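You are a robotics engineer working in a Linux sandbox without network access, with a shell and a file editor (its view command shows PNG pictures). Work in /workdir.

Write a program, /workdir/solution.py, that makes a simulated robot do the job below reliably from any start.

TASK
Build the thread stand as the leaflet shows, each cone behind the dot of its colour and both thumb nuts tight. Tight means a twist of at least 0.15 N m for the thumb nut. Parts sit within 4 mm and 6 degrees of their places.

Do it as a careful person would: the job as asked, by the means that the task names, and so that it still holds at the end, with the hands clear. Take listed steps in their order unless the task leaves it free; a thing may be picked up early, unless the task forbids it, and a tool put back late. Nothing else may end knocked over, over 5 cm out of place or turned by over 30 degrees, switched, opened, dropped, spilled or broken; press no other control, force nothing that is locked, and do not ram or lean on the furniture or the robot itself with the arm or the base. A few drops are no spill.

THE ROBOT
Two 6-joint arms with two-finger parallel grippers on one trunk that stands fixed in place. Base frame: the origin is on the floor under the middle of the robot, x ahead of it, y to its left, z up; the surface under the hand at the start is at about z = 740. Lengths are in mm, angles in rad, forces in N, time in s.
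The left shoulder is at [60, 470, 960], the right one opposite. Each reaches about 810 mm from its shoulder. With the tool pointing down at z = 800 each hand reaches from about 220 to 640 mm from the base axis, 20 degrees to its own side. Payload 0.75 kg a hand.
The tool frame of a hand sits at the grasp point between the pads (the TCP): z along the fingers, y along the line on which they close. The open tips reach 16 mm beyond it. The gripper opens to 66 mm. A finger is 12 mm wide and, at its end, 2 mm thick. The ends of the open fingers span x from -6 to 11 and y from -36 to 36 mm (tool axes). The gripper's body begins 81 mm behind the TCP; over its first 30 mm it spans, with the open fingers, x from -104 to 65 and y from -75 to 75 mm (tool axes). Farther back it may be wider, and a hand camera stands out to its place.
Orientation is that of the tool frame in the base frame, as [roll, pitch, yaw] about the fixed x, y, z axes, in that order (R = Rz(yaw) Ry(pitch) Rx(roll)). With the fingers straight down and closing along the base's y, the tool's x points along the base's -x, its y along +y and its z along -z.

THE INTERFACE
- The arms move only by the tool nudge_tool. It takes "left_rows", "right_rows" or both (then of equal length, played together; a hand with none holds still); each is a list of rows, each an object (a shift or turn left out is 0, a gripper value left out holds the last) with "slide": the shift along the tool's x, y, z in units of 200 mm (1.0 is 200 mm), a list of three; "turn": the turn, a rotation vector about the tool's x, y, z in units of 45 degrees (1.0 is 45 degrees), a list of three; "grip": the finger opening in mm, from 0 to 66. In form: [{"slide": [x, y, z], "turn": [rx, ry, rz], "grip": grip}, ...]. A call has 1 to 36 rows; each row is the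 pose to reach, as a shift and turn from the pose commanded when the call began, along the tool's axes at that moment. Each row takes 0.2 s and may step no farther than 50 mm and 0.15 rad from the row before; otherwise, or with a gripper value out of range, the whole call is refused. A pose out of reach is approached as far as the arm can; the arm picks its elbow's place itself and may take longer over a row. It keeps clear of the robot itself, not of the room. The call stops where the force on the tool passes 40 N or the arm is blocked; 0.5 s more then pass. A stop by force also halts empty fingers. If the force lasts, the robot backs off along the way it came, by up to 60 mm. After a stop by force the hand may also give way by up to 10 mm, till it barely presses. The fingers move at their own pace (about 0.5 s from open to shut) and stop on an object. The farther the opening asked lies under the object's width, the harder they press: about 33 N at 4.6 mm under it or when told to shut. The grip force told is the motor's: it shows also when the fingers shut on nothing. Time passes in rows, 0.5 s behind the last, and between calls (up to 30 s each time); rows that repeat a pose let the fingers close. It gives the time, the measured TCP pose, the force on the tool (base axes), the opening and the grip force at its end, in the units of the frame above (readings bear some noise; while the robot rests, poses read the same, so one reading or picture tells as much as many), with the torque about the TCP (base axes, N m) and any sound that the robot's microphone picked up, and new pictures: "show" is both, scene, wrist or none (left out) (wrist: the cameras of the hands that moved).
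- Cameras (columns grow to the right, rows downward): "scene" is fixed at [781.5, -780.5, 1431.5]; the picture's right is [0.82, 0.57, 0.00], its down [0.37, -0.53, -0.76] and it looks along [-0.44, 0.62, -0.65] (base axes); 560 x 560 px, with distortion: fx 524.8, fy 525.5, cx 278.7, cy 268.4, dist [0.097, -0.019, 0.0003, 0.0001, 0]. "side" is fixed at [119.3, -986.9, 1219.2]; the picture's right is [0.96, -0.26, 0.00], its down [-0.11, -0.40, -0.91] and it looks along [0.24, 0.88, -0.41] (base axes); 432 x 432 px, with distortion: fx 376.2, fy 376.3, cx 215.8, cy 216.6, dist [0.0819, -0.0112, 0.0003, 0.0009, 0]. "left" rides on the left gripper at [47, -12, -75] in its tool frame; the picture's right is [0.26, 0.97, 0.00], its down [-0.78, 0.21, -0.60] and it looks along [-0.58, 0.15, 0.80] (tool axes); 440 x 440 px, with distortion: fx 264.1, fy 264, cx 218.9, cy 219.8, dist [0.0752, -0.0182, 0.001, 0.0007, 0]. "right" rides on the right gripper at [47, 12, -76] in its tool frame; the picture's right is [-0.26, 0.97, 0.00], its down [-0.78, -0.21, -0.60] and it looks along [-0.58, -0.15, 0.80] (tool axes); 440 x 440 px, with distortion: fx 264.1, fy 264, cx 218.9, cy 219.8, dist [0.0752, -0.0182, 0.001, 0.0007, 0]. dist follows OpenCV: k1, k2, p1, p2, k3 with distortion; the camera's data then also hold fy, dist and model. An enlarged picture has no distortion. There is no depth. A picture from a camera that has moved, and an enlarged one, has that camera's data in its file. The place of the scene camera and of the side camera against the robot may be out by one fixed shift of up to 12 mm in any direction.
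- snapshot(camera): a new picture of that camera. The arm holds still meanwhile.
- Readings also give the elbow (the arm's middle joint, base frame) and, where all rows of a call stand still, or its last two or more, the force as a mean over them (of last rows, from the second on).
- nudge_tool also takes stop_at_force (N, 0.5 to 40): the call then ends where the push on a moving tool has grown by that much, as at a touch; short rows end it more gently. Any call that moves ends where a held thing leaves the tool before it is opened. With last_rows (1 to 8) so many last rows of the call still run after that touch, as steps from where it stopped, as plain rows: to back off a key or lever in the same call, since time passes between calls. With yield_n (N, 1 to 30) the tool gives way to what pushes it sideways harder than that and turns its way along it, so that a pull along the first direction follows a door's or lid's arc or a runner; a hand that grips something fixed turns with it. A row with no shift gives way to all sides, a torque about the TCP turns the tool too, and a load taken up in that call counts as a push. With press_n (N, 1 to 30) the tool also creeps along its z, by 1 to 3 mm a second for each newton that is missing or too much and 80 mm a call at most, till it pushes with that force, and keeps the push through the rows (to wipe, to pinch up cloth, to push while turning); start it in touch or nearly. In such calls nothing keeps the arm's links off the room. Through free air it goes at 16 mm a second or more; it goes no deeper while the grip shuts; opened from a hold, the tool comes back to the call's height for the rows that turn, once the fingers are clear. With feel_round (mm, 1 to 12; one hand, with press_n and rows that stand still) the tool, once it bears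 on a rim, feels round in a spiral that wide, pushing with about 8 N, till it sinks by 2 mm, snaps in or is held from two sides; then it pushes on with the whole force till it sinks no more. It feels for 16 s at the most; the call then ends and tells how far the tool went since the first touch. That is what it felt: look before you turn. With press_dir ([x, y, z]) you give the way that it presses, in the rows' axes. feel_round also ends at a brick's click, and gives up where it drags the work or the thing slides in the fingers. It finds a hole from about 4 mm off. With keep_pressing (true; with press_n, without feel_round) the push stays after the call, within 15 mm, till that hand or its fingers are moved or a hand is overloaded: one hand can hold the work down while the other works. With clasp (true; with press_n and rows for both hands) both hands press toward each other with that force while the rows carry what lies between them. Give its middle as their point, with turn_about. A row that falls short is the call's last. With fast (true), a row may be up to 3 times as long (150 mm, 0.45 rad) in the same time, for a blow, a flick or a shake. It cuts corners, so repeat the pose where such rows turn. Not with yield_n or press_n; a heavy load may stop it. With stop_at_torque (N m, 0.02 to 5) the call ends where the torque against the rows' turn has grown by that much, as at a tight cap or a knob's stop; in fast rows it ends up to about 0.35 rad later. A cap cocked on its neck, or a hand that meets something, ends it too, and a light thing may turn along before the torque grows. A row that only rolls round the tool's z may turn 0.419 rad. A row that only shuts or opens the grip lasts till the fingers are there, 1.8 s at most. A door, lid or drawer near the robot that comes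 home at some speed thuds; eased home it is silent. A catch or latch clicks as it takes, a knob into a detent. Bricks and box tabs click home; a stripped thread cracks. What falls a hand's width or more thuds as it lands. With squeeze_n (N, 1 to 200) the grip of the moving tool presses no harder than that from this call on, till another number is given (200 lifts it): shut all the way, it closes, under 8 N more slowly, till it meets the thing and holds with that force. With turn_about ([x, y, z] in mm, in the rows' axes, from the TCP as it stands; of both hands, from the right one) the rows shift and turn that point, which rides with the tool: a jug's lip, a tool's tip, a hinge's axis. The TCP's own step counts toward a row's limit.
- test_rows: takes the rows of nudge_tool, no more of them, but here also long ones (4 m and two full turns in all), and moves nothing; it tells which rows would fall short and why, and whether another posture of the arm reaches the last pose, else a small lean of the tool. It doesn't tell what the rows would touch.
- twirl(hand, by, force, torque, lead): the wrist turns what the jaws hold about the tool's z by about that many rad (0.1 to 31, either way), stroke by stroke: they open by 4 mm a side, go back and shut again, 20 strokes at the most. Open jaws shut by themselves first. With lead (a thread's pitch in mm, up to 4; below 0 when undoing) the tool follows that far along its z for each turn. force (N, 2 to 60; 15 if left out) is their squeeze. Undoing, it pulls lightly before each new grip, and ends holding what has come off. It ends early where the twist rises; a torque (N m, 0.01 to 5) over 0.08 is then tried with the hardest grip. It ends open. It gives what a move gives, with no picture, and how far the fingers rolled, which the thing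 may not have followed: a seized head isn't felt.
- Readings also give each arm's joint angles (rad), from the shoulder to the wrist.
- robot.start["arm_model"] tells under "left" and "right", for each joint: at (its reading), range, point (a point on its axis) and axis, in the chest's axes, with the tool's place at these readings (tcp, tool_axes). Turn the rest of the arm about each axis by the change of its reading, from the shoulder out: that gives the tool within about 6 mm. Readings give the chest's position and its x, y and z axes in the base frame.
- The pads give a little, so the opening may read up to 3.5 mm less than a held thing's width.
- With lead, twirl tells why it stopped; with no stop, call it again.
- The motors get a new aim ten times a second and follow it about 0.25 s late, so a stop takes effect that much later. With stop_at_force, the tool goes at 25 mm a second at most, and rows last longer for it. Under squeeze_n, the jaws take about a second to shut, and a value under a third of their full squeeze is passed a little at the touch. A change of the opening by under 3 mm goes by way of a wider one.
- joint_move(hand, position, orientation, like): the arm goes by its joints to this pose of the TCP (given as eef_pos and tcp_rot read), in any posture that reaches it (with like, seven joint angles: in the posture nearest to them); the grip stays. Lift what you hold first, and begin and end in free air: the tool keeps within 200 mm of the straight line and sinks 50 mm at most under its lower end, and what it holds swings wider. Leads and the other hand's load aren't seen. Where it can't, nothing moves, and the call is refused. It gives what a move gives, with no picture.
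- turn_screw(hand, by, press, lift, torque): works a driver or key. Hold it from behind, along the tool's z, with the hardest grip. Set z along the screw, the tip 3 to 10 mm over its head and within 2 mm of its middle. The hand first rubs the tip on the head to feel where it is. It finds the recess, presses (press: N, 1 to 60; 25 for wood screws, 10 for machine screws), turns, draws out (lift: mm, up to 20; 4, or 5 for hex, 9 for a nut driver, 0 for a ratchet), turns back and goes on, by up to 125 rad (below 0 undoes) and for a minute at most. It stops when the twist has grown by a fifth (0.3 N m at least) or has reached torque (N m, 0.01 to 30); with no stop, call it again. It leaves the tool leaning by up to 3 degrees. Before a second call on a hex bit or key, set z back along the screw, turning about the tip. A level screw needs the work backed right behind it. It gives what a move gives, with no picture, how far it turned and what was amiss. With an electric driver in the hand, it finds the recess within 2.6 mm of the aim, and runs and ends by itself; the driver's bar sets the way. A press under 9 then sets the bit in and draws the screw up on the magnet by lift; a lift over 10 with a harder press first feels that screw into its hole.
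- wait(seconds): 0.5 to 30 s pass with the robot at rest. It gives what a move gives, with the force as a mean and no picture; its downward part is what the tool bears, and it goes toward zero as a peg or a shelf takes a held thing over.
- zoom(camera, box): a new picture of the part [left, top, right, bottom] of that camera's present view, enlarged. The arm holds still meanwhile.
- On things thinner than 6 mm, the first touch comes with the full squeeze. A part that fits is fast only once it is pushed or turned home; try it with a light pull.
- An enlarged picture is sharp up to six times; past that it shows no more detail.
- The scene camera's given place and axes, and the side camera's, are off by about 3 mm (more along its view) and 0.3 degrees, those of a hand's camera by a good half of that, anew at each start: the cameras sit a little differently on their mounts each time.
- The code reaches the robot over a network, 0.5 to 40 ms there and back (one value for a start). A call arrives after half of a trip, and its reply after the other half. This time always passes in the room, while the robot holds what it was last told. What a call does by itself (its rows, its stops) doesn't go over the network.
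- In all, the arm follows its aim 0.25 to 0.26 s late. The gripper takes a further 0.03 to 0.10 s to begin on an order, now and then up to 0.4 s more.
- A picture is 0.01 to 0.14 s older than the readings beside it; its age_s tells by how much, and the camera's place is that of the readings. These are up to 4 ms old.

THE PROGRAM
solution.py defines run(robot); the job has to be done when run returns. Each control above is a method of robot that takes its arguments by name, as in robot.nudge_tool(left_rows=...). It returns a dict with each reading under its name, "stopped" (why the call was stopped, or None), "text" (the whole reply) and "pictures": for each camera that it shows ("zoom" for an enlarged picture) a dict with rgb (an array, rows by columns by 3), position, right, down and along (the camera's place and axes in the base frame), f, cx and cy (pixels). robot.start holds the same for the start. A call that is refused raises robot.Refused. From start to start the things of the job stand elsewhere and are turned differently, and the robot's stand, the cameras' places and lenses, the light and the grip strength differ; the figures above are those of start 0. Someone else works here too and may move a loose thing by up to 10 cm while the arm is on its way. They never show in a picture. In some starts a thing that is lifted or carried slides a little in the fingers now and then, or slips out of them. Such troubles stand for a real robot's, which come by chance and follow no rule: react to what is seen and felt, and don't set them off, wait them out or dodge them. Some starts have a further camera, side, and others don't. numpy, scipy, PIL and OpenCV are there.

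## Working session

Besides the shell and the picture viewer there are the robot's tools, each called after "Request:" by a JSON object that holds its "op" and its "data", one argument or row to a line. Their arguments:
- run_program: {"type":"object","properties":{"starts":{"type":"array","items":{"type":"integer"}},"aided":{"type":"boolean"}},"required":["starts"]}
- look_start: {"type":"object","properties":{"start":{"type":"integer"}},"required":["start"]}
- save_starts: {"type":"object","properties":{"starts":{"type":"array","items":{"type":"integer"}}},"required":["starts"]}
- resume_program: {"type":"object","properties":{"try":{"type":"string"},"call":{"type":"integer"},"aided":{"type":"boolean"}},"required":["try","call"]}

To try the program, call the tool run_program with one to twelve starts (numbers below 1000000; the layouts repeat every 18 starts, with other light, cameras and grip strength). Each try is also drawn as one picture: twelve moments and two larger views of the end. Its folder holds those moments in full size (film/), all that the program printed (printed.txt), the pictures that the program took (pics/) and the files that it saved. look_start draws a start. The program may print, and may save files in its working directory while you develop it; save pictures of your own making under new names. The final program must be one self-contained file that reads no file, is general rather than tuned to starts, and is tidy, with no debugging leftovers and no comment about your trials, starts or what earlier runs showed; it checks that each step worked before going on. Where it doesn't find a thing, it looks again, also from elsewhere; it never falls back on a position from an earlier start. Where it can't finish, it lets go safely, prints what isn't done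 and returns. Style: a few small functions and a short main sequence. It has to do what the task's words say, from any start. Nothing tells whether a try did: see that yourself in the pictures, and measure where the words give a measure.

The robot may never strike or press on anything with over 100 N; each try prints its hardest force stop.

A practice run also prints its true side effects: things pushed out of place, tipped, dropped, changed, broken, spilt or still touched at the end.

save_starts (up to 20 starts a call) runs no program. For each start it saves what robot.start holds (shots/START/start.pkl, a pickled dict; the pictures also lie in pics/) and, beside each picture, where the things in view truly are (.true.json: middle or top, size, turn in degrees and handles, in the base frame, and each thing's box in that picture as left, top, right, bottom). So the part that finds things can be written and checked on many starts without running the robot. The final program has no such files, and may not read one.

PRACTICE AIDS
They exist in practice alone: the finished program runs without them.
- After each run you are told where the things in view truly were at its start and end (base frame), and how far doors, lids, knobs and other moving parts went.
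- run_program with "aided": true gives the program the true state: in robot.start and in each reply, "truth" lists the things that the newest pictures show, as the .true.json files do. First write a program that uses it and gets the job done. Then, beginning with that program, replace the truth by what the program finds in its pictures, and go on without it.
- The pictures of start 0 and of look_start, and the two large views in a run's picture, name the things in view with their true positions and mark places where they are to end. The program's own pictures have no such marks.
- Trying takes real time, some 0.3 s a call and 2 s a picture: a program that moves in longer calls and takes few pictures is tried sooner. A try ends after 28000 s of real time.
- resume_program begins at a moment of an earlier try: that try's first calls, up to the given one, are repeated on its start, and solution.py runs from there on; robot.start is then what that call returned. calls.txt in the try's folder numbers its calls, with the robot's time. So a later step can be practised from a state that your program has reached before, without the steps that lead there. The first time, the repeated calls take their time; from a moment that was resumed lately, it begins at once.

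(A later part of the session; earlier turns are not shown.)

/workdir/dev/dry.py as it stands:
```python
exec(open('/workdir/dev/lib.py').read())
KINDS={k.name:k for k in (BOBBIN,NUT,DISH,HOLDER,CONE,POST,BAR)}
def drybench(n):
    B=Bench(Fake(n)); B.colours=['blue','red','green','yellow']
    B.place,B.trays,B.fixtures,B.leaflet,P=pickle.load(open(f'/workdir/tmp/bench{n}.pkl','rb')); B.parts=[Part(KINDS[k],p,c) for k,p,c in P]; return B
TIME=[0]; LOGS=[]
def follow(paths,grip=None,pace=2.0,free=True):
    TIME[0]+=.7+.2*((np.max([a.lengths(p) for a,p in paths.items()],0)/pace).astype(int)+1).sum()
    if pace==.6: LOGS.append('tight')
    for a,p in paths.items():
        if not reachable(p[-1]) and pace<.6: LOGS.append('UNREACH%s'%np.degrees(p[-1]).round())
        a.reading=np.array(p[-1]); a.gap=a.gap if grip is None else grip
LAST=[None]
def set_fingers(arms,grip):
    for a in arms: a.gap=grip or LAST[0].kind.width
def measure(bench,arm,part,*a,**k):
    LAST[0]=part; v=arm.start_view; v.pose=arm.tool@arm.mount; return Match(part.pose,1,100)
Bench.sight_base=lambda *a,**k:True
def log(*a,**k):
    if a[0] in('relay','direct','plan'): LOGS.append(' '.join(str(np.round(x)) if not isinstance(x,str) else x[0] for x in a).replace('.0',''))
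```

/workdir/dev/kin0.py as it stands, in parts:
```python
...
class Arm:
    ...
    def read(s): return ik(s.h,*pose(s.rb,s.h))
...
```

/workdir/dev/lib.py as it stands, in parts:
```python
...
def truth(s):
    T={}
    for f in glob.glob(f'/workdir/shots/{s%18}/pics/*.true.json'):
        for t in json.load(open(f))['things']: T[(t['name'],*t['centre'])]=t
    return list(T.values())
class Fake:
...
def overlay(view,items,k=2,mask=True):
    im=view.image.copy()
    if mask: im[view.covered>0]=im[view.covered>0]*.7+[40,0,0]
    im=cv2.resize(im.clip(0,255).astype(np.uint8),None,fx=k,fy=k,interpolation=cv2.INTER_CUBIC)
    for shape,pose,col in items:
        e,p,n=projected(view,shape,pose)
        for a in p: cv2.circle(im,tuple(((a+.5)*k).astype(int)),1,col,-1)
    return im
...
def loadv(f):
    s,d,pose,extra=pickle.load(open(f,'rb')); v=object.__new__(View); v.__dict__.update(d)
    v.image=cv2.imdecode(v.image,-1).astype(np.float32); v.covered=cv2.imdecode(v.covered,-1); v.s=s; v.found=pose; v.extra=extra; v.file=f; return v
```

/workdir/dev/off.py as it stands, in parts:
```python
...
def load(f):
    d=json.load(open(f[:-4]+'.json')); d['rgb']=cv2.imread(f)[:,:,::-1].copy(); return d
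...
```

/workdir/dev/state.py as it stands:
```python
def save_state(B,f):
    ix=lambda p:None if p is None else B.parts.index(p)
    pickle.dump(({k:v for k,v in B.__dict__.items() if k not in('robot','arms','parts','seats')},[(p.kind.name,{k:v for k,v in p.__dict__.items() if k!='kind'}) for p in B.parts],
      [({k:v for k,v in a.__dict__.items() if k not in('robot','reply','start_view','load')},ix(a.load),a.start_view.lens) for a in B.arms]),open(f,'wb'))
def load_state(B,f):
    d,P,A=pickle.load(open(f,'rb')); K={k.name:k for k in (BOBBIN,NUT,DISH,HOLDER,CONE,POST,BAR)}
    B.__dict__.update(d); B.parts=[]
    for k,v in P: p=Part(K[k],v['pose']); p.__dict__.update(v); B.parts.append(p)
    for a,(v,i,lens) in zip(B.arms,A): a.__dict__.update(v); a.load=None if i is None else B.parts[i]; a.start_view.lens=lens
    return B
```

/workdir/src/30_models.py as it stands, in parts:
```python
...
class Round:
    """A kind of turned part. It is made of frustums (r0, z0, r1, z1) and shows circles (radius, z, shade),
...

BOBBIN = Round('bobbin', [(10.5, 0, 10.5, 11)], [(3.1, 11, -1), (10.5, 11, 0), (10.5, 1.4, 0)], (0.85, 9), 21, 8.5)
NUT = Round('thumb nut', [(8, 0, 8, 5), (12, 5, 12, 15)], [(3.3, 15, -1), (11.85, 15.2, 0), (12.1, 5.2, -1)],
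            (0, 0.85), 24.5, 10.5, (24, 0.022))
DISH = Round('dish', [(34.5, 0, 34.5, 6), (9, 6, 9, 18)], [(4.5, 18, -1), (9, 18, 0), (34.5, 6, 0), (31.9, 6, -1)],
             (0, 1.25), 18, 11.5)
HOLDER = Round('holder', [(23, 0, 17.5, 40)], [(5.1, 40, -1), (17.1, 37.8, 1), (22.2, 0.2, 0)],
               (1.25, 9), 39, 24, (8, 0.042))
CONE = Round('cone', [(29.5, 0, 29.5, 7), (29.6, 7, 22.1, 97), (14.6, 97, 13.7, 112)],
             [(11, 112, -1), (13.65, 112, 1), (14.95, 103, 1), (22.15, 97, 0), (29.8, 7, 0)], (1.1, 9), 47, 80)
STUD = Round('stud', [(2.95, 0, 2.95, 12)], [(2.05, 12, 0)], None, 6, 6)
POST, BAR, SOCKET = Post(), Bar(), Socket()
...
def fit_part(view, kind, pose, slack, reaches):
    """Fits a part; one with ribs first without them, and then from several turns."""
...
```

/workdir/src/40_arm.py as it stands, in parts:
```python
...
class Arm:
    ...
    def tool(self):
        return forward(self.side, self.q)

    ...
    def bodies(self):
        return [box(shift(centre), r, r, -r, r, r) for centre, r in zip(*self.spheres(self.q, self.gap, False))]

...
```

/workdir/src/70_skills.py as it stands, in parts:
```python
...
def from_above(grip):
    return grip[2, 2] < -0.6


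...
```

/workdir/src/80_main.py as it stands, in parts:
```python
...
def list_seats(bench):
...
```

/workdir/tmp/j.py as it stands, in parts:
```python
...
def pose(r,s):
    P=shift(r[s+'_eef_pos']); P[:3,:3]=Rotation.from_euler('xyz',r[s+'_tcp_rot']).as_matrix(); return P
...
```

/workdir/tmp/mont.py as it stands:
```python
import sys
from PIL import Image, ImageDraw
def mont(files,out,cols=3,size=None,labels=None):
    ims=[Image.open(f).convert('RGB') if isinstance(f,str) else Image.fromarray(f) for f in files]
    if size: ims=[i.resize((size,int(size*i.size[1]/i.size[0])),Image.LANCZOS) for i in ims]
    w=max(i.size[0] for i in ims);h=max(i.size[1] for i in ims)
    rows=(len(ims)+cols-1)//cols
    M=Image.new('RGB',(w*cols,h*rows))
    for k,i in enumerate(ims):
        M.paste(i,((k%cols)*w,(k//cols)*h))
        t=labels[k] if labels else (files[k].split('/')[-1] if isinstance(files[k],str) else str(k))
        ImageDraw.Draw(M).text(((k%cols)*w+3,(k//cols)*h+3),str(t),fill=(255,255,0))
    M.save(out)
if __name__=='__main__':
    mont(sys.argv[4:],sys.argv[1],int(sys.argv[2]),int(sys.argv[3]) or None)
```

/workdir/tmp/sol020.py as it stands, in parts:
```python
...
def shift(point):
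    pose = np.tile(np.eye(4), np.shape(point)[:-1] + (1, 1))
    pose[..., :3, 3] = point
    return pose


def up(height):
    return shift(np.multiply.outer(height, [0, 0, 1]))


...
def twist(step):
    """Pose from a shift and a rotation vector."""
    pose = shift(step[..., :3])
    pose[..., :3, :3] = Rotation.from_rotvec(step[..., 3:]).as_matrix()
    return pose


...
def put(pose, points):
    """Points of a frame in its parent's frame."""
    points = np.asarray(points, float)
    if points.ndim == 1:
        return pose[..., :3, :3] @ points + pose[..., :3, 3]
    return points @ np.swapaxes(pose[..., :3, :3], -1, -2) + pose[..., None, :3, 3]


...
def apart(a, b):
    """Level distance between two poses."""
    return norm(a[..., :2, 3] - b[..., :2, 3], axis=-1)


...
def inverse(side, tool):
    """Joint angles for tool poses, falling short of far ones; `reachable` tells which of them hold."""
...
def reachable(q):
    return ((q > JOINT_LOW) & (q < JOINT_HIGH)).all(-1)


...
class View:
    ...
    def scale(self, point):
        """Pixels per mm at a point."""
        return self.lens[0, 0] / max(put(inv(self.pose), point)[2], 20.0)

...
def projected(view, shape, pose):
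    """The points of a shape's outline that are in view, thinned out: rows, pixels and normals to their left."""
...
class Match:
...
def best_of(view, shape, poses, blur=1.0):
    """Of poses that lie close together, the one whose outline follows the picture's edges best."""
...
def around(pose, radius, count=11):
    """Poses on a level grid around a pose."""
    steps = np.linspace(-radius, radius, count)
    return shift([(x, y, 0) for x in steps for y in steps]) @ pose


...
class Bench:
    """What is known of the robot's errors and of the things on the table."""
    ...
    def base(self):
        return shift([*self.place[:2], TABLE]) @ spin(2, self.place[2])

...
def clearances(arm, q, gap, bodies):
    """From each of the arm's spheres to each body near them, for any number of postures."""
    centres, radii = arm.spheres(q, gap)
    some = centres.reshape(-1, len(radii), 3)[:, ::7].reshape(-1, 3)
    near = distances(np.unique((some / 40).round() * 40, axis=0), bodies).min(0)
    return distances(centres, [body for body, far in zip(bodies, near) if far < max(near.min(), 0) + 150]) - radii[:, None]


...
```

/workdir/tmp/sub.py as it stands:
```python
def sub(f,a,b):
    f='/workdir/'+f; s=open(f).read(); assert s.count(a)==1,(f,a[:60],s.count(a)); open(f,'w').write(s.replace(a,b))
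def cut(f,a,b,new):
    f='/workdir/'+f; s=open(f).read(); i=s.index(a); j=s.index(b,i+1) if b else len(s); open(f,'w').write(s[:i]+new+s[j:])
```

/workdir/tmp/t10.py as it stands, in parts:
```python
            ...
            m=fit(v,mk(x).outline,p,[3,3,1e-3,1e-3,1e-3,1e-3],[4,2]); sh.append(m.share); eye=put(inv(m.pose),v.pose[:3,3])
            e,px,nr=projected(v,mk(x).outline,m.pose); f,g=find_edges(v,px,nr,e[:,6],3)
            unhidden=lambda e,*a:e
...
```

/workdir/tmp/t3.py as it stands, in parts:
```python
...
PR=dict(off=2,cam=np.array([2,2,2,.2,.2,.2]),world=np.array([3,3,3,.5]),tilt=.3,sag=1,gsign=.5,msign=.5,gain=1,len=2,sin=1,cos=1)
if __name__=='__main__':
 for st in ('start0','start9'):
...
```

```bash
cd /workdir && cat tmp/t15.py; cat > tmp/t18.py <<'E'
exec(open('dev/lib.py').read())
ims=[]
for f in sys.argv[1:]:
    v=loadv('runs/%s.pkl'%f); im=v.image; im=(255*(im/im.max())**.6).astype(np.uint8); ims.append(im[60:380,60:380])
mont(ims,'tmp/a.jpg',3,520)
E
python3 tmp/t18.py 024_start24/v0116 024_start24/v0125 024_start24/v0130 024_start19/v0227 024_start31/v0156 024_start22/v0194
```

```text
exec(open('dev/lib.py').read())
K={'bobbin':BOBBIN,'dish':DISH,'holder':HOLDER,'cone':CONE,'thumb':NUT}
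name=sys.argv[1]; kind=K[name]; V=[]
if len(sys.argv)>3: kind.rings=eval(sys.argv[3])
if len(sys.argv)>4: kind.solids=[(0,0,*s) for s in eval(sys.argv[4])]
for f in sorted(glob.glob('runs/%s/v*.pkl'%sys.argv[2])):
    s=pickle.load(open(f,'rb'))[0].split()
    if s[0]=='measure' and s[1]==name and float([x for x in s if x[:2] in('0.','1.')][0])>.3: V.append(loadv(f))
V=V[::max(1,len(V)//45)]
for it in range(5):
    n=len(kind.rings); H=np.diag([1,1.]*n)*.5; H[1,1]=H[2,2]=1e6; g=np.zeros(2*n); R=np.array(kind.rings,float); sh=[]; dz=[]; cnt=np.zeros((n,2))
    for v in V:
        bel,tool,base,held=v.extra; t=3 if held else .3
        m=fit_part(v,kind,v.found,[3,3,5,t,t,5],[10,6,4,3]); v.found=P=m.pose; sh.append(m.share)
        e,pix,nor=projected(v,kind.outline,P); fd,good=find_edges(v,pix,nor,e[:,6],5)
        rad=np.hypot(e[:,0],e[:,1]); d=np.hypot((rad[:,None]-R[:,0])/2,5*(e[:,2:3]-R[:,1])); k=d.argmin(1); isr=abs(e[:,5])<.01
        res=lambda P,pts:((v.project(put(P,pts))-fd)*nor).sum(1)
        r0=res(P,e[:,:3]); Jp=np.array([(res(P@twist(s),e[:,:3])-r0)/1e-4 for s in 1e-4*np.eye(6)]).T
        Jr=np.zeros((len(e),2*n)); u=np.c_[e[:,:2]/rad[:,None],0*rad]
        Jr[np.arange(len(e)),2*k]=(res(P,e[:,:3]+1e-3*u)-r0)/1e-3*isr; Jr[np.arange(len(e)),2*k+1]=(res(P,e[:,:3]+[0,0,1e-3])-r0)/1e-3*isr
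        w=good*isr/(1+r0**2/2)/4; pr=np.diag([1e-3]*3+[radians(t)**-2]*2+[10]); gp=np.zeros(6)
        for i in range(n): cnt[i]+=[(isr&(k==i)&good&(abs(r0)<1.2)).sum(),(isr&(k==i)).sum()]
        fl=min((740,746),key=lambda z:abs(z-P[2,3]))
        if abs(fl-P[2,3])<4 or 746<P[2,3]<752: dz.append((held,P[2,3]-fl))
        A=(Jp.T*w)@Jp+pr; Bm=(Jp.T*w)@Jr
        H+=(Jr.T*w)@Jr-Bm.T@inv(A)@Bm; g+=(Jr.T*w)@r0-Bm.T@inv(A)@((Jp.T*w)@r0+gp)
    R[:,:2]-=np.linalg.solve(H,g).reshape(-1,2); kind.rings=[tuple(r) for r in R]; dz=np.array(dz)
    if it in(0,4): print(R[:,:2].round(2).tolist(),'share %.2f min %.2f'%(np.mean(sh),min(sh)),(cnt[:,0]/cnt[:,1]).round(2),'dz hover %.1f+-%.1f held %.1f+-%.1f'%tuple(f(dz[dz[:,0]==h,1]) for h in (0,1) for f in (np.mean,np.std)))
o=np.argsort(sh)[:8]; mont([overlay(V[i],[(kind.outline,V[i].found,(255,0,255))],k=1) for i in o],'tmp/a.png',4,400,[V[i].file[5:] for i in o])
```

View /workdir/tmp/a.jpg

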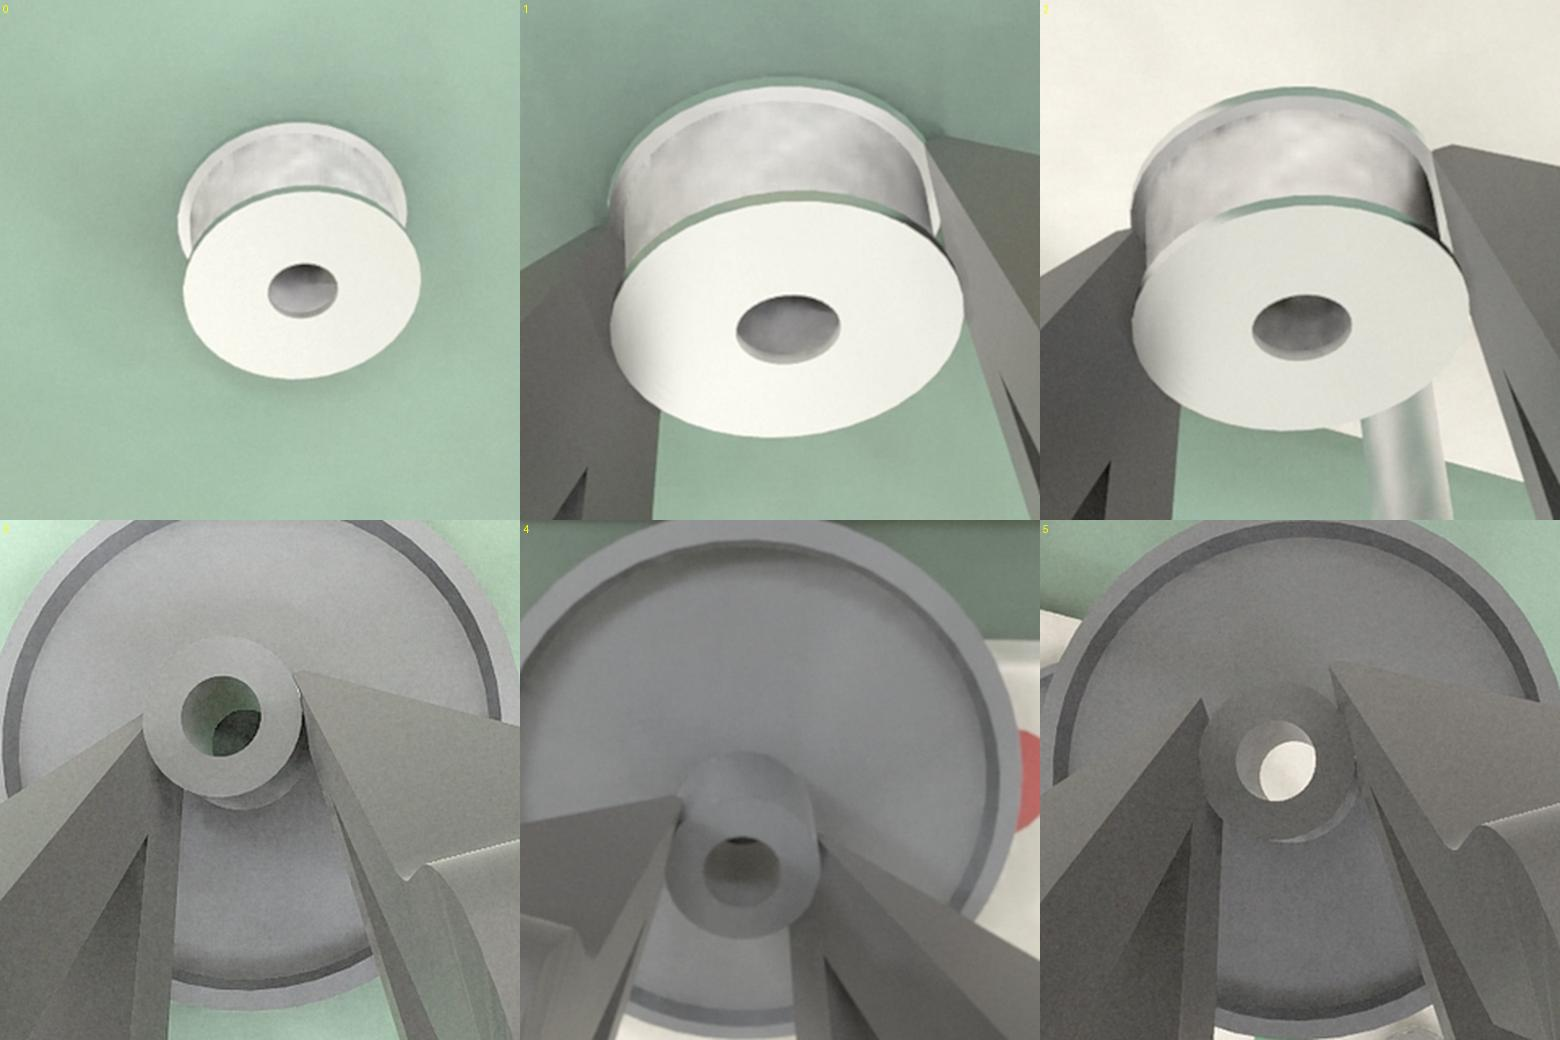

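```bash
cd /workdir && cat > tmp/t19.py <<'E'
exec(open('dev/lib.py').read())
name=sys.argv[1]
for d in sorted(glob.glob('runs/024*')):
    out=[]
    for l in open(d+'/out.txt'):
        w=l.split()
        if w[2]=='measure' and w[3]==name:
            s,dd,pose,(bel,tool,base,held)=pickle.load(open(d+'/v%04d.pkl'%int(w[0]),'rb'))
            if pose[2,3]<765: out.append('%s%.1f'%('H' if held else '(%d)'%np.degrees(np.arcsin(-tool[2,0])),pose[2,3]-740))
        if w[2]=='gap' and out and len(out)<3: out.append('g'+w[3][:4])
    print(d[-2:],*out[:12])
E
python3 tmp/t19.py bobbin; python3 tmp/t19.py dish; grep steer runs/024_start24/out.txt | awk '$1>=116 && $1<=139' | cut -c1-50 | paste - - - -
```

```text
18 (10)5.7 g19.2 H7.9 H15.3
19 (-20)0.4 g19.4 H0.8 H16.6 (-20)16.1
20 (-30)5.1 g19.5 H5.6 H15.9 (-30)17.1
21 (-19)0.4 g19.7 H0.6 H16.7 (-19)15.7
22 (20)5.3 g19.9 H5.7 H16.5 (21)16.2
24 (20)-1.3 g19.8 H1.5
26 (9)0.2 g19.8 H0.6 H16.6 (10)16.1
27 (10)4.7 g19.7 H5.2 H15.4 (9)15.7
29 (10)-0.5 g19.9 H1.6 H15.9 H15.5 (11)15.5
30 (20)-2.5 g19.8 H0.2 H20.3 H20.3 H17.3 (24)15.8
31 (9)0.6 g19.7 H0.6 H16.2 (10)17.2
33 (-1)1.2 g19.7 H1.9 (0)-0.8 H-0.9 H14.5 (-1)14.4
18
19 (0)7.1 g16.8 H7.4 (0)0.6 H0.7 H16.3 (0)16.2 (0)6.9 H7.7 (0)0.0 H0.3 H16.7
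20 (0)7.4 g17.0 H8.0 (10)16.1 H16.6 H16.2 (9)16.2 (-39)6.8 H7.2 H16.4 (-41)16.6 (19)-0.6
21 (0)6.6 g16.9 H6.8 (0)-0.3 H0.0 H16.0 (0)16.1 (-40)6.5 H6.9 H16.2 (-40)16.9 (-19)6.7
22 (0)9.1 g16.8 H9.6 (0)14.8 H15.5 H15.7 (0)15.8 (-38)6.8 H7.3
24
26 (0)7.5 g16.8 H7.9 (0)-0.8 H-0.8 H17.4 (0)16.7 (-29)7.1 H8.2 H16.8 (-31)16.8 (-10)7.1
27 (19)6.1 g16.3 H6.2 H16.4 (20)16.6 (-10)6.1 H6.4 H16.4 (-9)16.5 (-10)6.0 H6.1 H16.4
29 (0)6.8 g16.8 H6.7 (0)16.7 H17.3 H16.2 (0)15.8 (19)6.3 H6.4 H15.8 (20)16.4 (10)1.3
30 (0)6.8 g16.8 H6.9 (9)-1.0 H-0.7 H15.6 (10)15.8 (-39)5.9 H6.1 H15.4 (-40)16.6 (-19)6.3
31 (0)5.3 g16.8 H6.7 (0)15.4 H9.0 H15.5 (0)15.1 (-38)1.9 H3.2 H16.7 (-40)16.6 (-9)5.8
33 (29)7.3 g16.7 H7.7 H15.3 (30)15.6 (0)5.5 H6.9 (-29)7.0 H8.3 H15.5 (-29)15.0 (20)1.7
117 99s steer [ 0.2 -2. 1. ]	118 100s steer [-3.7 -1.2 -1.8]	119 101s steer [-4.4 -1.3 -1.7]	120 102s steer [-1.6 -2.3 -1.5]
121 103s steer [-1. -2.4 -1.5]	122 104s steer [-0.9 -2.5 -1.3]	123 105s steer [-0.9 -2.5 -1.3]	131 114s steer [-6.2 -0.9 -6.6]
132 115s steer [-2.3 3.5 3.3]	133 116s steer [-2.7 -0.5 -3.6]	134 117s steer [-0.6 -0.7 -1.6]	135 118s steer [0.9 1.3 3.8]
136 119s steer [-0.8 -0.5 -0.7]	137 120s steer [-0.9 -0.7 -1.1]	138 121s steer [-0.1 0.3 -0.1]	
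```

```bash
cd /workdir && cat > tmp/t20.py <<'E'
exec(open('dev/lib.py').read())
BOBBIN.solids=np.array([(0,0,*s) for s in [(10.5,0,10.5,1),(9.5,1,9.5,10),(10.5,10,10.5,11)]])
sys.argv=['', 'bobbin','024*','[(3.1, 11, -1), (10.5, 11, 0), (10.5,10.1,0),(10.5, 0.9, 0),(10.5,0,0)]']
exec(open('tmp/t15.py').read().split('\n',1)[1].replace("[10,6,4,3]","[4,3,3]").replace("e[:,6],5)","e[:,6],3)"))
E
python3 tmp/t20.py; python3 tmp/t15.py dish '024*' '[(4.5, 18, -1), (9, 18, 0), (34.5, 6, 0), (31.9, 6, -1),(34.5,0,0)]'
```

```text
[[3.11, 11.0], [10.5, 10.97], [10.53, 10.23], [10.5, 1.06], [10.47, 0.3]] share 0.75 min 0.33 [0.81 0.84 0.7  0.77 0.32] dz hover -0.8+-1.3 held -0.0+-0.9
[[3.11, 11.0], [10.5, 10.97], [10.6, 10.37], [10.53, 1.2], [10.53, 1.19]] share 0.83 min 0.43 [0.82 0.87 0.73 0.87 0.89] dz hover -0.6+-1.0 held 0.2+-0.9
[[4.48, 18.0], [9.0, 17.96], [34.43, 5.96], [31.85, 5.97], [34.25, 0.44]] share 0.83 min 0.52 [0.82 0.8  0.9  0.97 0.28] dz hover 0.8+-0.5 held 0.7+-0.9
[[4.48, 18.0], [9.0, 17.96], [34.43, 5.94], [31.84, 5.96], [34.25, 0.44]] share 0.86 min 0.56 [0.82 0.8  0.9  0.97  nan] dz hover 1.1+-0.5 held 0.3+-1.3/workdir/tmp/t15.py:28: RuntimeWarning: invalid value encountered in divide
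  if it in(0,4): print(R[:,:2].round(2).tolist(),'share %.2f min %.2f'%(np.mean(sh),min(sh)),(cnt[:,0]/cnt[:,1]).round(2),'dz hover %.1f+-%.1f held %.1f+-%.1f'%tuple(f(dz[dz[:,0]==h,1]) for h in (0,1) for f in (np.mean,np.std)))
```

```bash
cd /workdir && cat > tmp/t21.py <<'E'
exec(open('dev/lib.py').read())
import collections
K={k.name.split()[0]:k for k in (BOBBIN,NUT,DISH,HOLDER,CONE,POST,BAR,SOCKET,STUD)}
def cases(pat='024*'):
    out=[]
    for d in sorted(glob.glob('runs/'+pat)):
        prev=''
        for l in open(d+'/out.txt'):
            w=l.split()
            if w[2]=='steer': continue
            if w[2]=='measure':
                f=d+'/v%04d.pkl'%int(w[0]); s,dd,pose,ex=pickle.load(open(f,'rb')); bel,tool,base,held=ex[:4]; k=K[w[3]]
                side=not from_above(inv(bel)@tool)
                out.append((k,'side' if side and k is POST else 'held' if held else 'seated' if prev in('home','stroke') else 'air' if k is POST and bel[2,3]>800 else 'hover',f))
            prev=w[2]
    return out
def shrunk(v,f):
    if f>=1: return v
    w=object.__new__(View); w.__dict__.update(v.__dict__); w.size=int(v.size*f); f=w.size/v.size
    w.image=cv2.resize(v.image,(w.size,)*2,interpolation=cv2.INTER_AREA); w.covered=cv2.resize(v.covered,(w.size,)*2,interpolation=cv2.INTER_AREA)
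    w.lens=np.array([[f,0,f/2-.5],[0,f,f/2-.5],[0,0,1]])@v.lens; return w
def old(view,kind,pose,spread,rise,tilt,tool):
    slack=[4, 4, rise, tilt, tilt, 5]
    blur = max(1.0, spread * view.scale(put(tool, [0, 0, 60])) / 10)
    start = best_of(view, kind.outline, around(pose, spread, 15), blur)
    start = best_of(view, kind.outline, start @ up(np.linspace(-3 * rise, 3 * rise, 49)), blur)
    near, far = fit_part(view, kind, pose, slack, [4, 3, 3]), fit_part(view, kind, start, slack, [14, 10, 6, 4, 3])
    return far if far.count > 1.1 * near.count else near
def new(view,kind,pose,spread,rise,tilt,tool,tries=4,good=.75):
    slack=[4, 4, rise, tilt, tilt, 5]; rng=np.random.default_rng(0)
    pivot=shift(projected(view,kind.outline,pose)[0][:,:3].mean(0)); blur=max(1.5,spread*view.scale((pose@pivot)[:3,3])/9)
    best=fit_part(view,kind,pose,slack,[4,3,3])
    for i in range(tries):
        start=pose
        for size in (1,.35):
            steps=rng.uniform(-size,size,(500,6))*[spread,spread,2*rise,*radians([2*tilt,2*tilt,0])]; steps[250]=0
            start=best_of(view,kind.outline,start@pivot@twist(steps)@inv(pivot),max(1.2,blur*size**.7))
        m=fit_part(view,kind,shift(start[:3,3]-pose[:3,3])@pose if tilt<.5 else start,slack,[[14,10,6,4,3],[6,4,3,3]][i%2])
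        if m.count>1.08*best.count: best=m
        if best.share>good and i: break
    return best
def params(k,sit): return {'side':(3,.1,2),'held':(3,3,min(2,(k.height+k.radius)/50)),'seated':(3,4,.3),'air':(12,4,2),'hover':(6,.1,.3) if k in(SOCKET,STUD) else (12,4,.3)}[sit]
if __name__=='__main__' and len(sys.argv)>1:
    G=collections.defaultdict(list)
    for k,sit,f in cases(): G[k.name,sit].append((k,sit,f))
    rng=np.random.default_rng(1); AL=eval(sys.argv[1]); T=np.zeros(len(AL))
    for key in sorted(G):
        R=[]
        for k,sit,f in G[key][::max(1,len(G[key])//25)]:
            v=loadv(f); bel,tool=v.extra[:2]; p=params(k,sit); bel=shift(rng.normal(size=3)*[p[0]/3,p[0]/3,p[1]/2.5])@bel
            sc=v.scale(put(bel,projected(v,k.outline,bel)[0][:,:3].mean(0))); r=[]
            for i,(fn,cap) in enumerate(AL):
                t=time.time(); r.append(fn(shrunk(v,cap/sc),k,bel,*p,tool).share); T[i]+=time.time()-t
            R.append(r)
        R=np.sort(R,0); print('%-18s'%' '.join(key),len(R),'sc %.1f'%sc,*['| %.2f %.2f %.2f m%.2f'%(*R[[0,1,min(3,len(R)-1)],i],R[:,i].mean()) for i in range(len(AL))])
    print(T)
E
python3 - <<'E'
exec(open('/workdir/tmp/sub.py').read())
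sub('src/30_models.py',"BOBBIN = Round('bobbin', [(10.5, 0, 10.5, 11)], [(3.1, 11, -1), (10.5, 11, 0), (10.5, 1.4, 0)], (0.85, 9), 21, 8.5)","""BOBBIN = Round('bobbin', [(10.5, 0, 10.5, 1), (9.5, 1, 9.5, 10.2), (10.5, 10.2, 10.5, 11)],
               [(3.1, 11, -1), (10.5, 11, 0), (10.5, 10.2, 0), (10.5, 1, 0)], (0.85, 9), 21, 9)""")
sub('src/30_models.py',"(34.5, 6, 0), (31.9, 6, -1)]","(34.6, 6, 0), (32, 6, -1)]")
E
python3 tmp/t21.py '[(old,99),(new,99),(new,5)]'
```

```text
bobbin held        31 sc 9.9 | 0.23 0.26 0.41 m0.72 | 0.23 0.24 0.41 m0.73 | 0.33 0.34 0.57 m0.73
bobbin hover       13 sc 7.0 | 0.07 0.83 0.84 m0.82 | 0.83 0.84 0.86 m0.89 | 0.83 0.85 0.92 m0.94
bobbin seated      10 sc 9.7 | 0.50 0.52 0.57 m0.62 | 0.49 0.52 0.57 m0.62 | 0.50 0.52 0.57 m0.63
cone held          26 sc 4.6 | 0.68 0.69 0.73 m0.81 | 0.68 0.69 0.73 m0.81 | 0.68 0.69 0.73 m0.81
cone hover         33 sc 4.0 | 0.53 0.53 0.68 m0.81 | 0.70 0.71 0.74 m0.83 | 0.70 0.71 0.74 m0.83
cone seated        32 sc 4.9 | 0.47 0.64 0.65 m0.76 | 0.64 0.66 0.68 m0.79 | 0.64 0.66 0.68 m0.79
dish held          27 sc 5.2 | 0.14 0.47 0.58 m0.79 | 0.13 0.55 0.59 m0.81 | 0.17 0.55 0.59 m0.81
dish hover         49 sc 4.1 | 0.85 0.86 0.89 m0.95 | 0.85 0.86 0.89 m0.95 | 0.85 0.86 0.89 m0.95
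dish seated        37 sc 4.9 | 0.59 0.60 0.64 m0.72 | 0.59 0.60 0.64 m0.72 | 0.56 0.59 0.63 m0.71
guide bar held     16 sc 2.0 | 0.53 0.55 0.68 m0.73 | 0.69 0.73 0.74 m0.77 | 0.69 0.73 0.74 m0.77
guide bar hover    6 sc 1.8 | 0.74 0.78 0.82 m0.80 | 0.78 0.78 0.82 m0.81 | 0.78 0.78 0.82 m0.81
guide bar seated   2 sc 1.7 | 0.75 0.75 0.75 m0.75 | 0.74 0.75 0.75 m0.74 | 0.74 0.75 0.75 m0.74
holder held        28 sc 6.3 | 0.66 0.70 0.76 m0.85 | 0.66 0.70 0.76 m0.85 | 0.68 0.69 0.76 m0.85
holder hover       34 sc 5.0 | 0.83 0.86 0.88 m0.93 | 0.83 0.86 0.88 m0.93 | 0.83 0.86 0.87 m0.93
holder seated      34 sc 6.4 | 0.74 0.76 0.77 m0.83 | 0.74 0.76 0.77 m0.83 | 0.74 0.75 0.77 m0.84
post air           8 sc 3.6 | 0.25 0.25 0.34 m0.44 | 0.55 0.69 0.70 m0.72 | 0.55 0.69 0.70 m0.72
post held          21 sc 4.7 | 0.61 0.63 0.67 m0.73 | 0.67 0.69 0.71 m0.77 | 0.67 0.69 0.71 m0.77
post hover         10 sc 4.9 | 0.23 0.27 0.70 m0.62 | 0.27 0.35 0.66 m0.64 | 0.27 0.35 0.69 m0.66
post seated        6 sc 5.8 | 0.31 0.68 0.71 m0.65 | 0.31 0.70 0.77 m0.69 | 0.30 0.70 0.78 m0.69
post side          32 sc 3.2 | 0.57 0.58 0.65 m0.79 | 0.66 0.67 0.71 m0.83 | 0.66 0.67 0.71 m0.83
socket hover       6 sc 6.2 | 0.00 0.65 0.70 m0.58 | 0.00 0.65 0.70 m0.58 | 0.00 0.61 0.70 m0.60
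stud hover         2 sc 13.1 | 0.87 0.89 0.89 m0.88 | 0.89 0.89 0.89 m0.89 | 0.93 1.00 1.00 m0.97
thumb nut held     13 sc 9.6 | 0.55 0.66 0.69 m0.72 | 0.66 0.69 0.72 m0.74 | 0.63 0.68 0.80 m0.85
thumb nut hover    8 sc 6.5 | 0.64 0.66 0.72 m0.73 | 0.63 0.66 0.72 m0.73 | 0.66 0.69 0.74 m0.75
thumb nut seated   16 sc 9.6 | 0.58 0.61 0.63 m0.65 | 0.61 0.62 0.64 m0.66 | 0.62 0.66 0.74 m0.73
[31.76 97.06 92.52]
```

```bash
cd /workdir && cat > tmp/t22.py <<'E'
import sys; A=sys.argv[1:]; sys.argv=sys.argv[:1]
exec(open('tmp/t21.py').read())
ims=[];names=[]
for k,sit,f in cases():
    v=loadv(f)
    if float([x for x in v.s.split() if x[:2] in('0.','1.')][0])>.5: continue
    bel,tool=v.extra[:2]
    if len(projected(v,k.outline,bel)[0])<8: m=Match(bel)
    else: m=new(v,k,bel,*params(k,sit),tool)
    if m.share<.45: ims.append(overlay(v,[(k.outline,m.pose,(255,0,255))],k=1)); names.append('%s %s %.2f'%(f[14:-4],sit,m.share))
print(names); mont(ims[:15],'tmp/a.jpg',5,320,names[:15])
E
python3 tmp/t22.py
```

```text
['18/v0133 held 0.37', '18/v0138 held 0.42', '18/v0143 held 0.37', '18/v0148 held 0.44', '19/v0513 hover 0.00', '22/v0212 held 0.14', '22/v0219 held 0.13', '22/v0226 held 0.17', '24/v0166 held 0.23', '24/v0171 held 0.25', '24/v0176 held 0.24', '29/v0128 held 0.39', '29/v0548 seated 0.28', '29/v0619 hover 0.42', '29/v0685 hover 0.44', '29/v0751 hover 0.44']
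```

View /workdir/tmp/a.jpg

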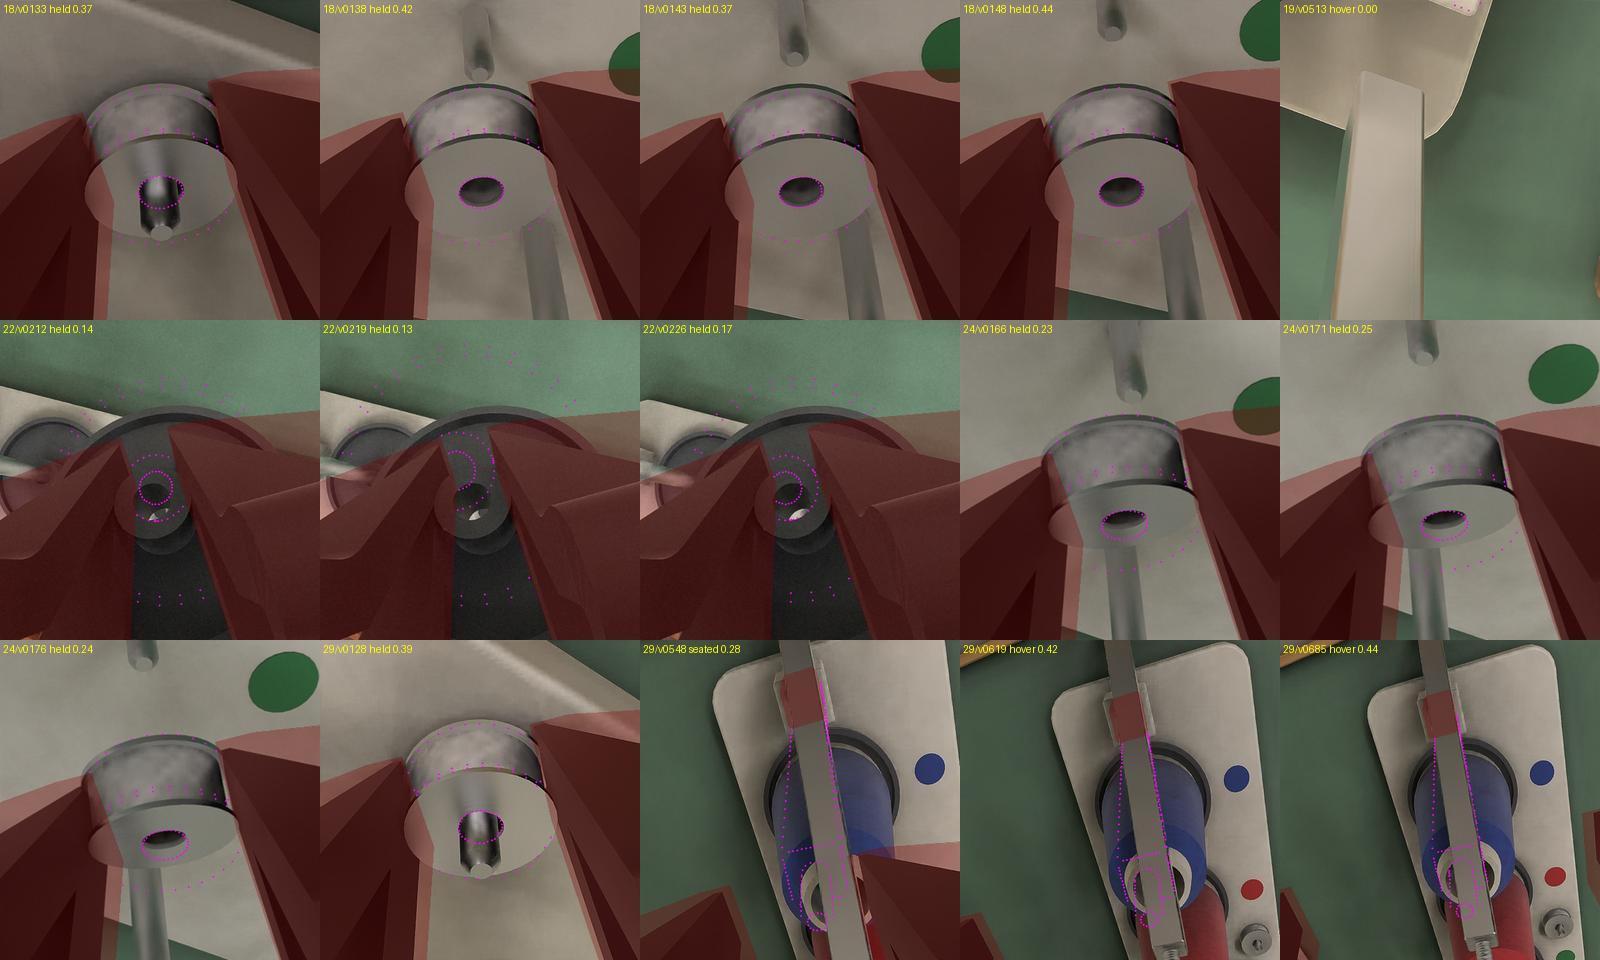

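```bash
cd /workdir
for s in 18 19 20 21 22 24 26 27 29 30 31 33; do echo $s; done | xargs -P2 -I{} sh -c 'python3 dev/replay.py 024_start{} 102; cp runs/024_start{}/state102.pkl tmp/state$(({}%18)).pkl'; for s in 7 16; do python3 dev/replay.py 020_start$s 102; cp runs/020_start$s/state102.pkl tmp/state$s.pkl; done; ls runs | grep -e 017 -e 018; python3 dev/replay.py 018_start10 102;  python3 dev/replay.py 017_start5 102; cp runs/018_start10/state102.pkl tmp/state10.pkl; cp runs/017_start5/state102.pkl tmp/state5.pkl; cat > tmp/t23.py <<'E'
exec(open('dev/dry.py').read()); exec(open('dev/state.py').read())
import collections
for n in range(18):
    if not os.path.exists(f'tmp/state{n}.pkl'): continue
    B=load_state(Bench(Fake(n)),f'tmp/state{n}.pkl'); T=truth(n)
    e=[min(norm(p.pose[:2,3]-t['centre'][:2]) for t in T) for p in B.parts if p.kind not in(NUT,BOBBIN)]
    print(n,''.join(str(c) for c in collections.Counter(p.kind.name for p in B.parts).values()),np.sort(e)[-3:].round(1),[p.pose[:3,3].round().tolist() for p in B.parts if p.kind in (NUT,BOBBIN)])
E
python3 tmp/t23.py | sed 's/\.0//g'
```

```text
017_start0
017_start13
017_start5
018_start0
018_start10
018_start16
0 2144421 [7.5 8.2 8.8] [[441, -273, 746], [447, -387, 746], [430, -226, 746]]
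1 2144421 [2.3 2.5 2.7] [[467, -290, 746], [469, -337, 746], [498, -399, 740]]
2 2144421 [6.9 7.2 7.4] [[467, -199, 746], [482, -433, 740], [504, -362, 746]]
3 2144421 [ 9.7 11.5 12.3] [[485, -273, 746], [485, -164, 746], [496, -433, 740]]
4 2144421 [7.6 8.3 9.2] [[465, -200, 746], [516, -443, 740], [462, -356, 746]]
5 2144421 [5.8 5.8 5.8] [[471, -435, 740], [465, -196, 746], [356, 88, 740]]
6 2144421 [4.7 4.9 4.9] [[469, -197, 746], [522, -455, 740], [424, -502, 740]]
7 2144421 [2.6 2.6 3.5] [[474, -312, 746], [486, -240, 746], [533, -349, 740]]
8 2144421 [8.2 8.7 8.7] [[537, -247, 746], [535, -495, 740], [543, -537, 740]]
9 2144421 [4.2 4.3 5.4] [[481, -479, 740], [421, -252, 746], [399, -342, 746]]
10 2144421 [2.9 3.4 3.5] [[472, -149, 746], [484, -195, 746], [364, -45, 740]]
11  [] []
12 2144421 [3.9 4.  4.6] [[475, -172, 746], [441, -402, 740], [628, -183, 740]]
13 2144421 [5.9 6.1 6.5] [[416, -200, 746], [421, -246, 746], [481, -114, 740]]
15 2144421 [3.7 4.5 4.6] [[416, -290, 746], [437, -124, 746], [572, -341, 740]]
16 2144421 [5.3 5.5 5.8] [[416, -250, 746], [416, -390, 746], [602, -274, 740]]
```

View /workdir/runs/024_start26/t0321.jpg

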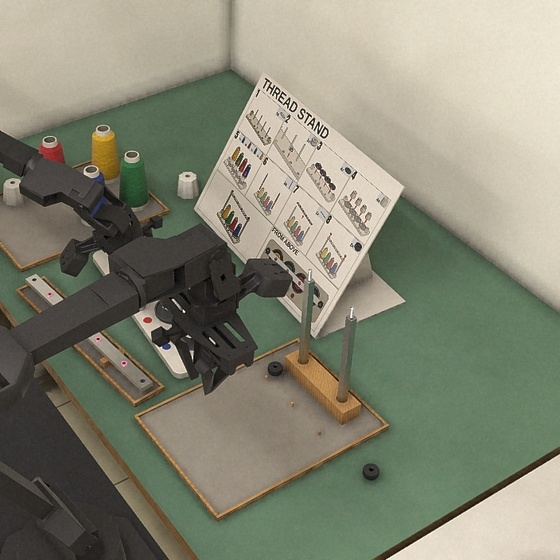

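```bash
cd /workdir && n=$(grep -m1 '===' runs/024_start29/out.txt | cut -d' ' -f1); python3 dev/replay.py 024_start29 $n; cp runs/024_start29/state$n.pkl tmp/state11.pkl; python3 dev/replay.py 024_start26 321; cat > tmp/t16.py <<'E'
exec(open('dev/dry.py').read()); exec(open('dev/state.py').read())
B=load_state(Bench(Fake(8)),'runs/024_start26/state321.pkl')
seat=list_seats(B)[7]; goal=B.base@seat.place
part=min([p for p in B.parts if p.kind is HOLDER and not p.seated],key=lambda p:apart(p.pose,goal))
print(part.pose[:3,3],goal[:3,3]); arm=B.arms[1]; bodies=B.bodies(part)
tools=part.pose@HOLDER.turns[:,None]@HOLDER.grips
for name,t,g in [('at',tools,50),('-25',tools@up(-25),50),('-50',tools@up(-50),66),('up',up(45)@tools,50)]:
    q=inverse('left',t); ok=reachable(q); room=clearances(arm,q[ok],g,bodies).min((1,2)); R=np.full(ok.shape,-99.); R[ok]=room
    if name=='at': I=np.argsort(-R.ravel())[:8]; print([(i//12*15,[0, -10, 10, -20, 20, -30, 30, -40, 40, -50, 50, -60][i%12]) for i in I.tolist()])
    print(name,R.ravel()[I])
E
python3 tmp/t16.py
```

```text
[699.8  255.76 740.  ] [483.22  32.07 774.  ]
[(330, 30), (330, 40), (150, -30), (195, -40), (210, -40), (30, 40), (345, 30), (15, 30)]
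at [ -2.74  -7.88  -7.93 -12.17 -13.73 -13.73 -15.36 -15.36]
-25 [ -0.85 -14.05 -10.97  -7.77 -19.01 -19.01 -16.21 -16.21]
-50 [  0.95 -12.16  -3.94 -11.02 -14.22 -14.22  -9.56  -4.09]
up [ 9.57 -0.49  8.25 -5.63 11.24  9.8  -6.71 -2.64]
```

```bash
cd /workdir && python3 - <<'E'
import glob,numpy as np,collections
R=collections.defaultdict(list); Z=collections.defaultdict(list)
for f in glob.glob('runs/024*/out.txt'):
    k='cal'
    for l in open(f):
        w=l.replace('[',' ').replace(']',' ').split()
        if w[2]=='===': k=w[4]
        if w[2]=='base': R[k].append([float(x) for x in w[4:9]])
        if w[2]=='engage': Z[k].append(float(w[7]))
for k,r in R.items():
    r=np.array(r); print(k,len(r),'share',np.percentile(r[:,0],[0,5,20,50]).round(2),'inview',np.percentile(r[:,1]/(r[:,0]+1e-9),[0,5,20,50]).round(),'off',np.percentile(np.linalg.norm(r[:,2:],axis=1),[50,90,100]).round(1), np.histogram(Z[k],[-20,-11,-9,-7,-5,-3,-1,1,9])[0])
E
```

```text
cal 216 share [0.83 0.91 0.96 0.97] inview [137. 146. 174. 200.] off [ 1.1  3.6 10.3] [0 0 0 0 0 0 0 0]
bobbin 21 share [0.84 0.85 0.88 0.91] inview [58. 68. 75. 95.] off [0.7 2.1 2.9] [9 2 2 1 1 2 3 3]
dish 41 share [0.29 0.42 0.56 0.69] inview [ 33.  41.  83. 107.] off [ 1.6  4.9 12.3] [25  9  3  0  2  3  0  2]
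holder 34 share [0.6  0.64 0.7  0.83] inview [ 50.  63.  81. 102.] off [1.  1.8 2.9] [21  9  4  0  1  0  0  0]
cone 32 share [0.24 0.32 0.53 0.77] inview [ 37.  40.  75. 117.] off [1.  2.4 7.2] [23  5  3  1  0  0  0  0]
post 6 share [0.64 0.66 0.71 0.74] inview [ 33.  35.  41. 101.] off [1.1 2.  2. ] [6 0 0 0 0 0 2 0]
thumb 2 share [1. 1. 1. 1.] inview [67. 68. 71. 77.] off [1.2 1.3 1.3] [0 0 0 2 0 0 0 0]
```

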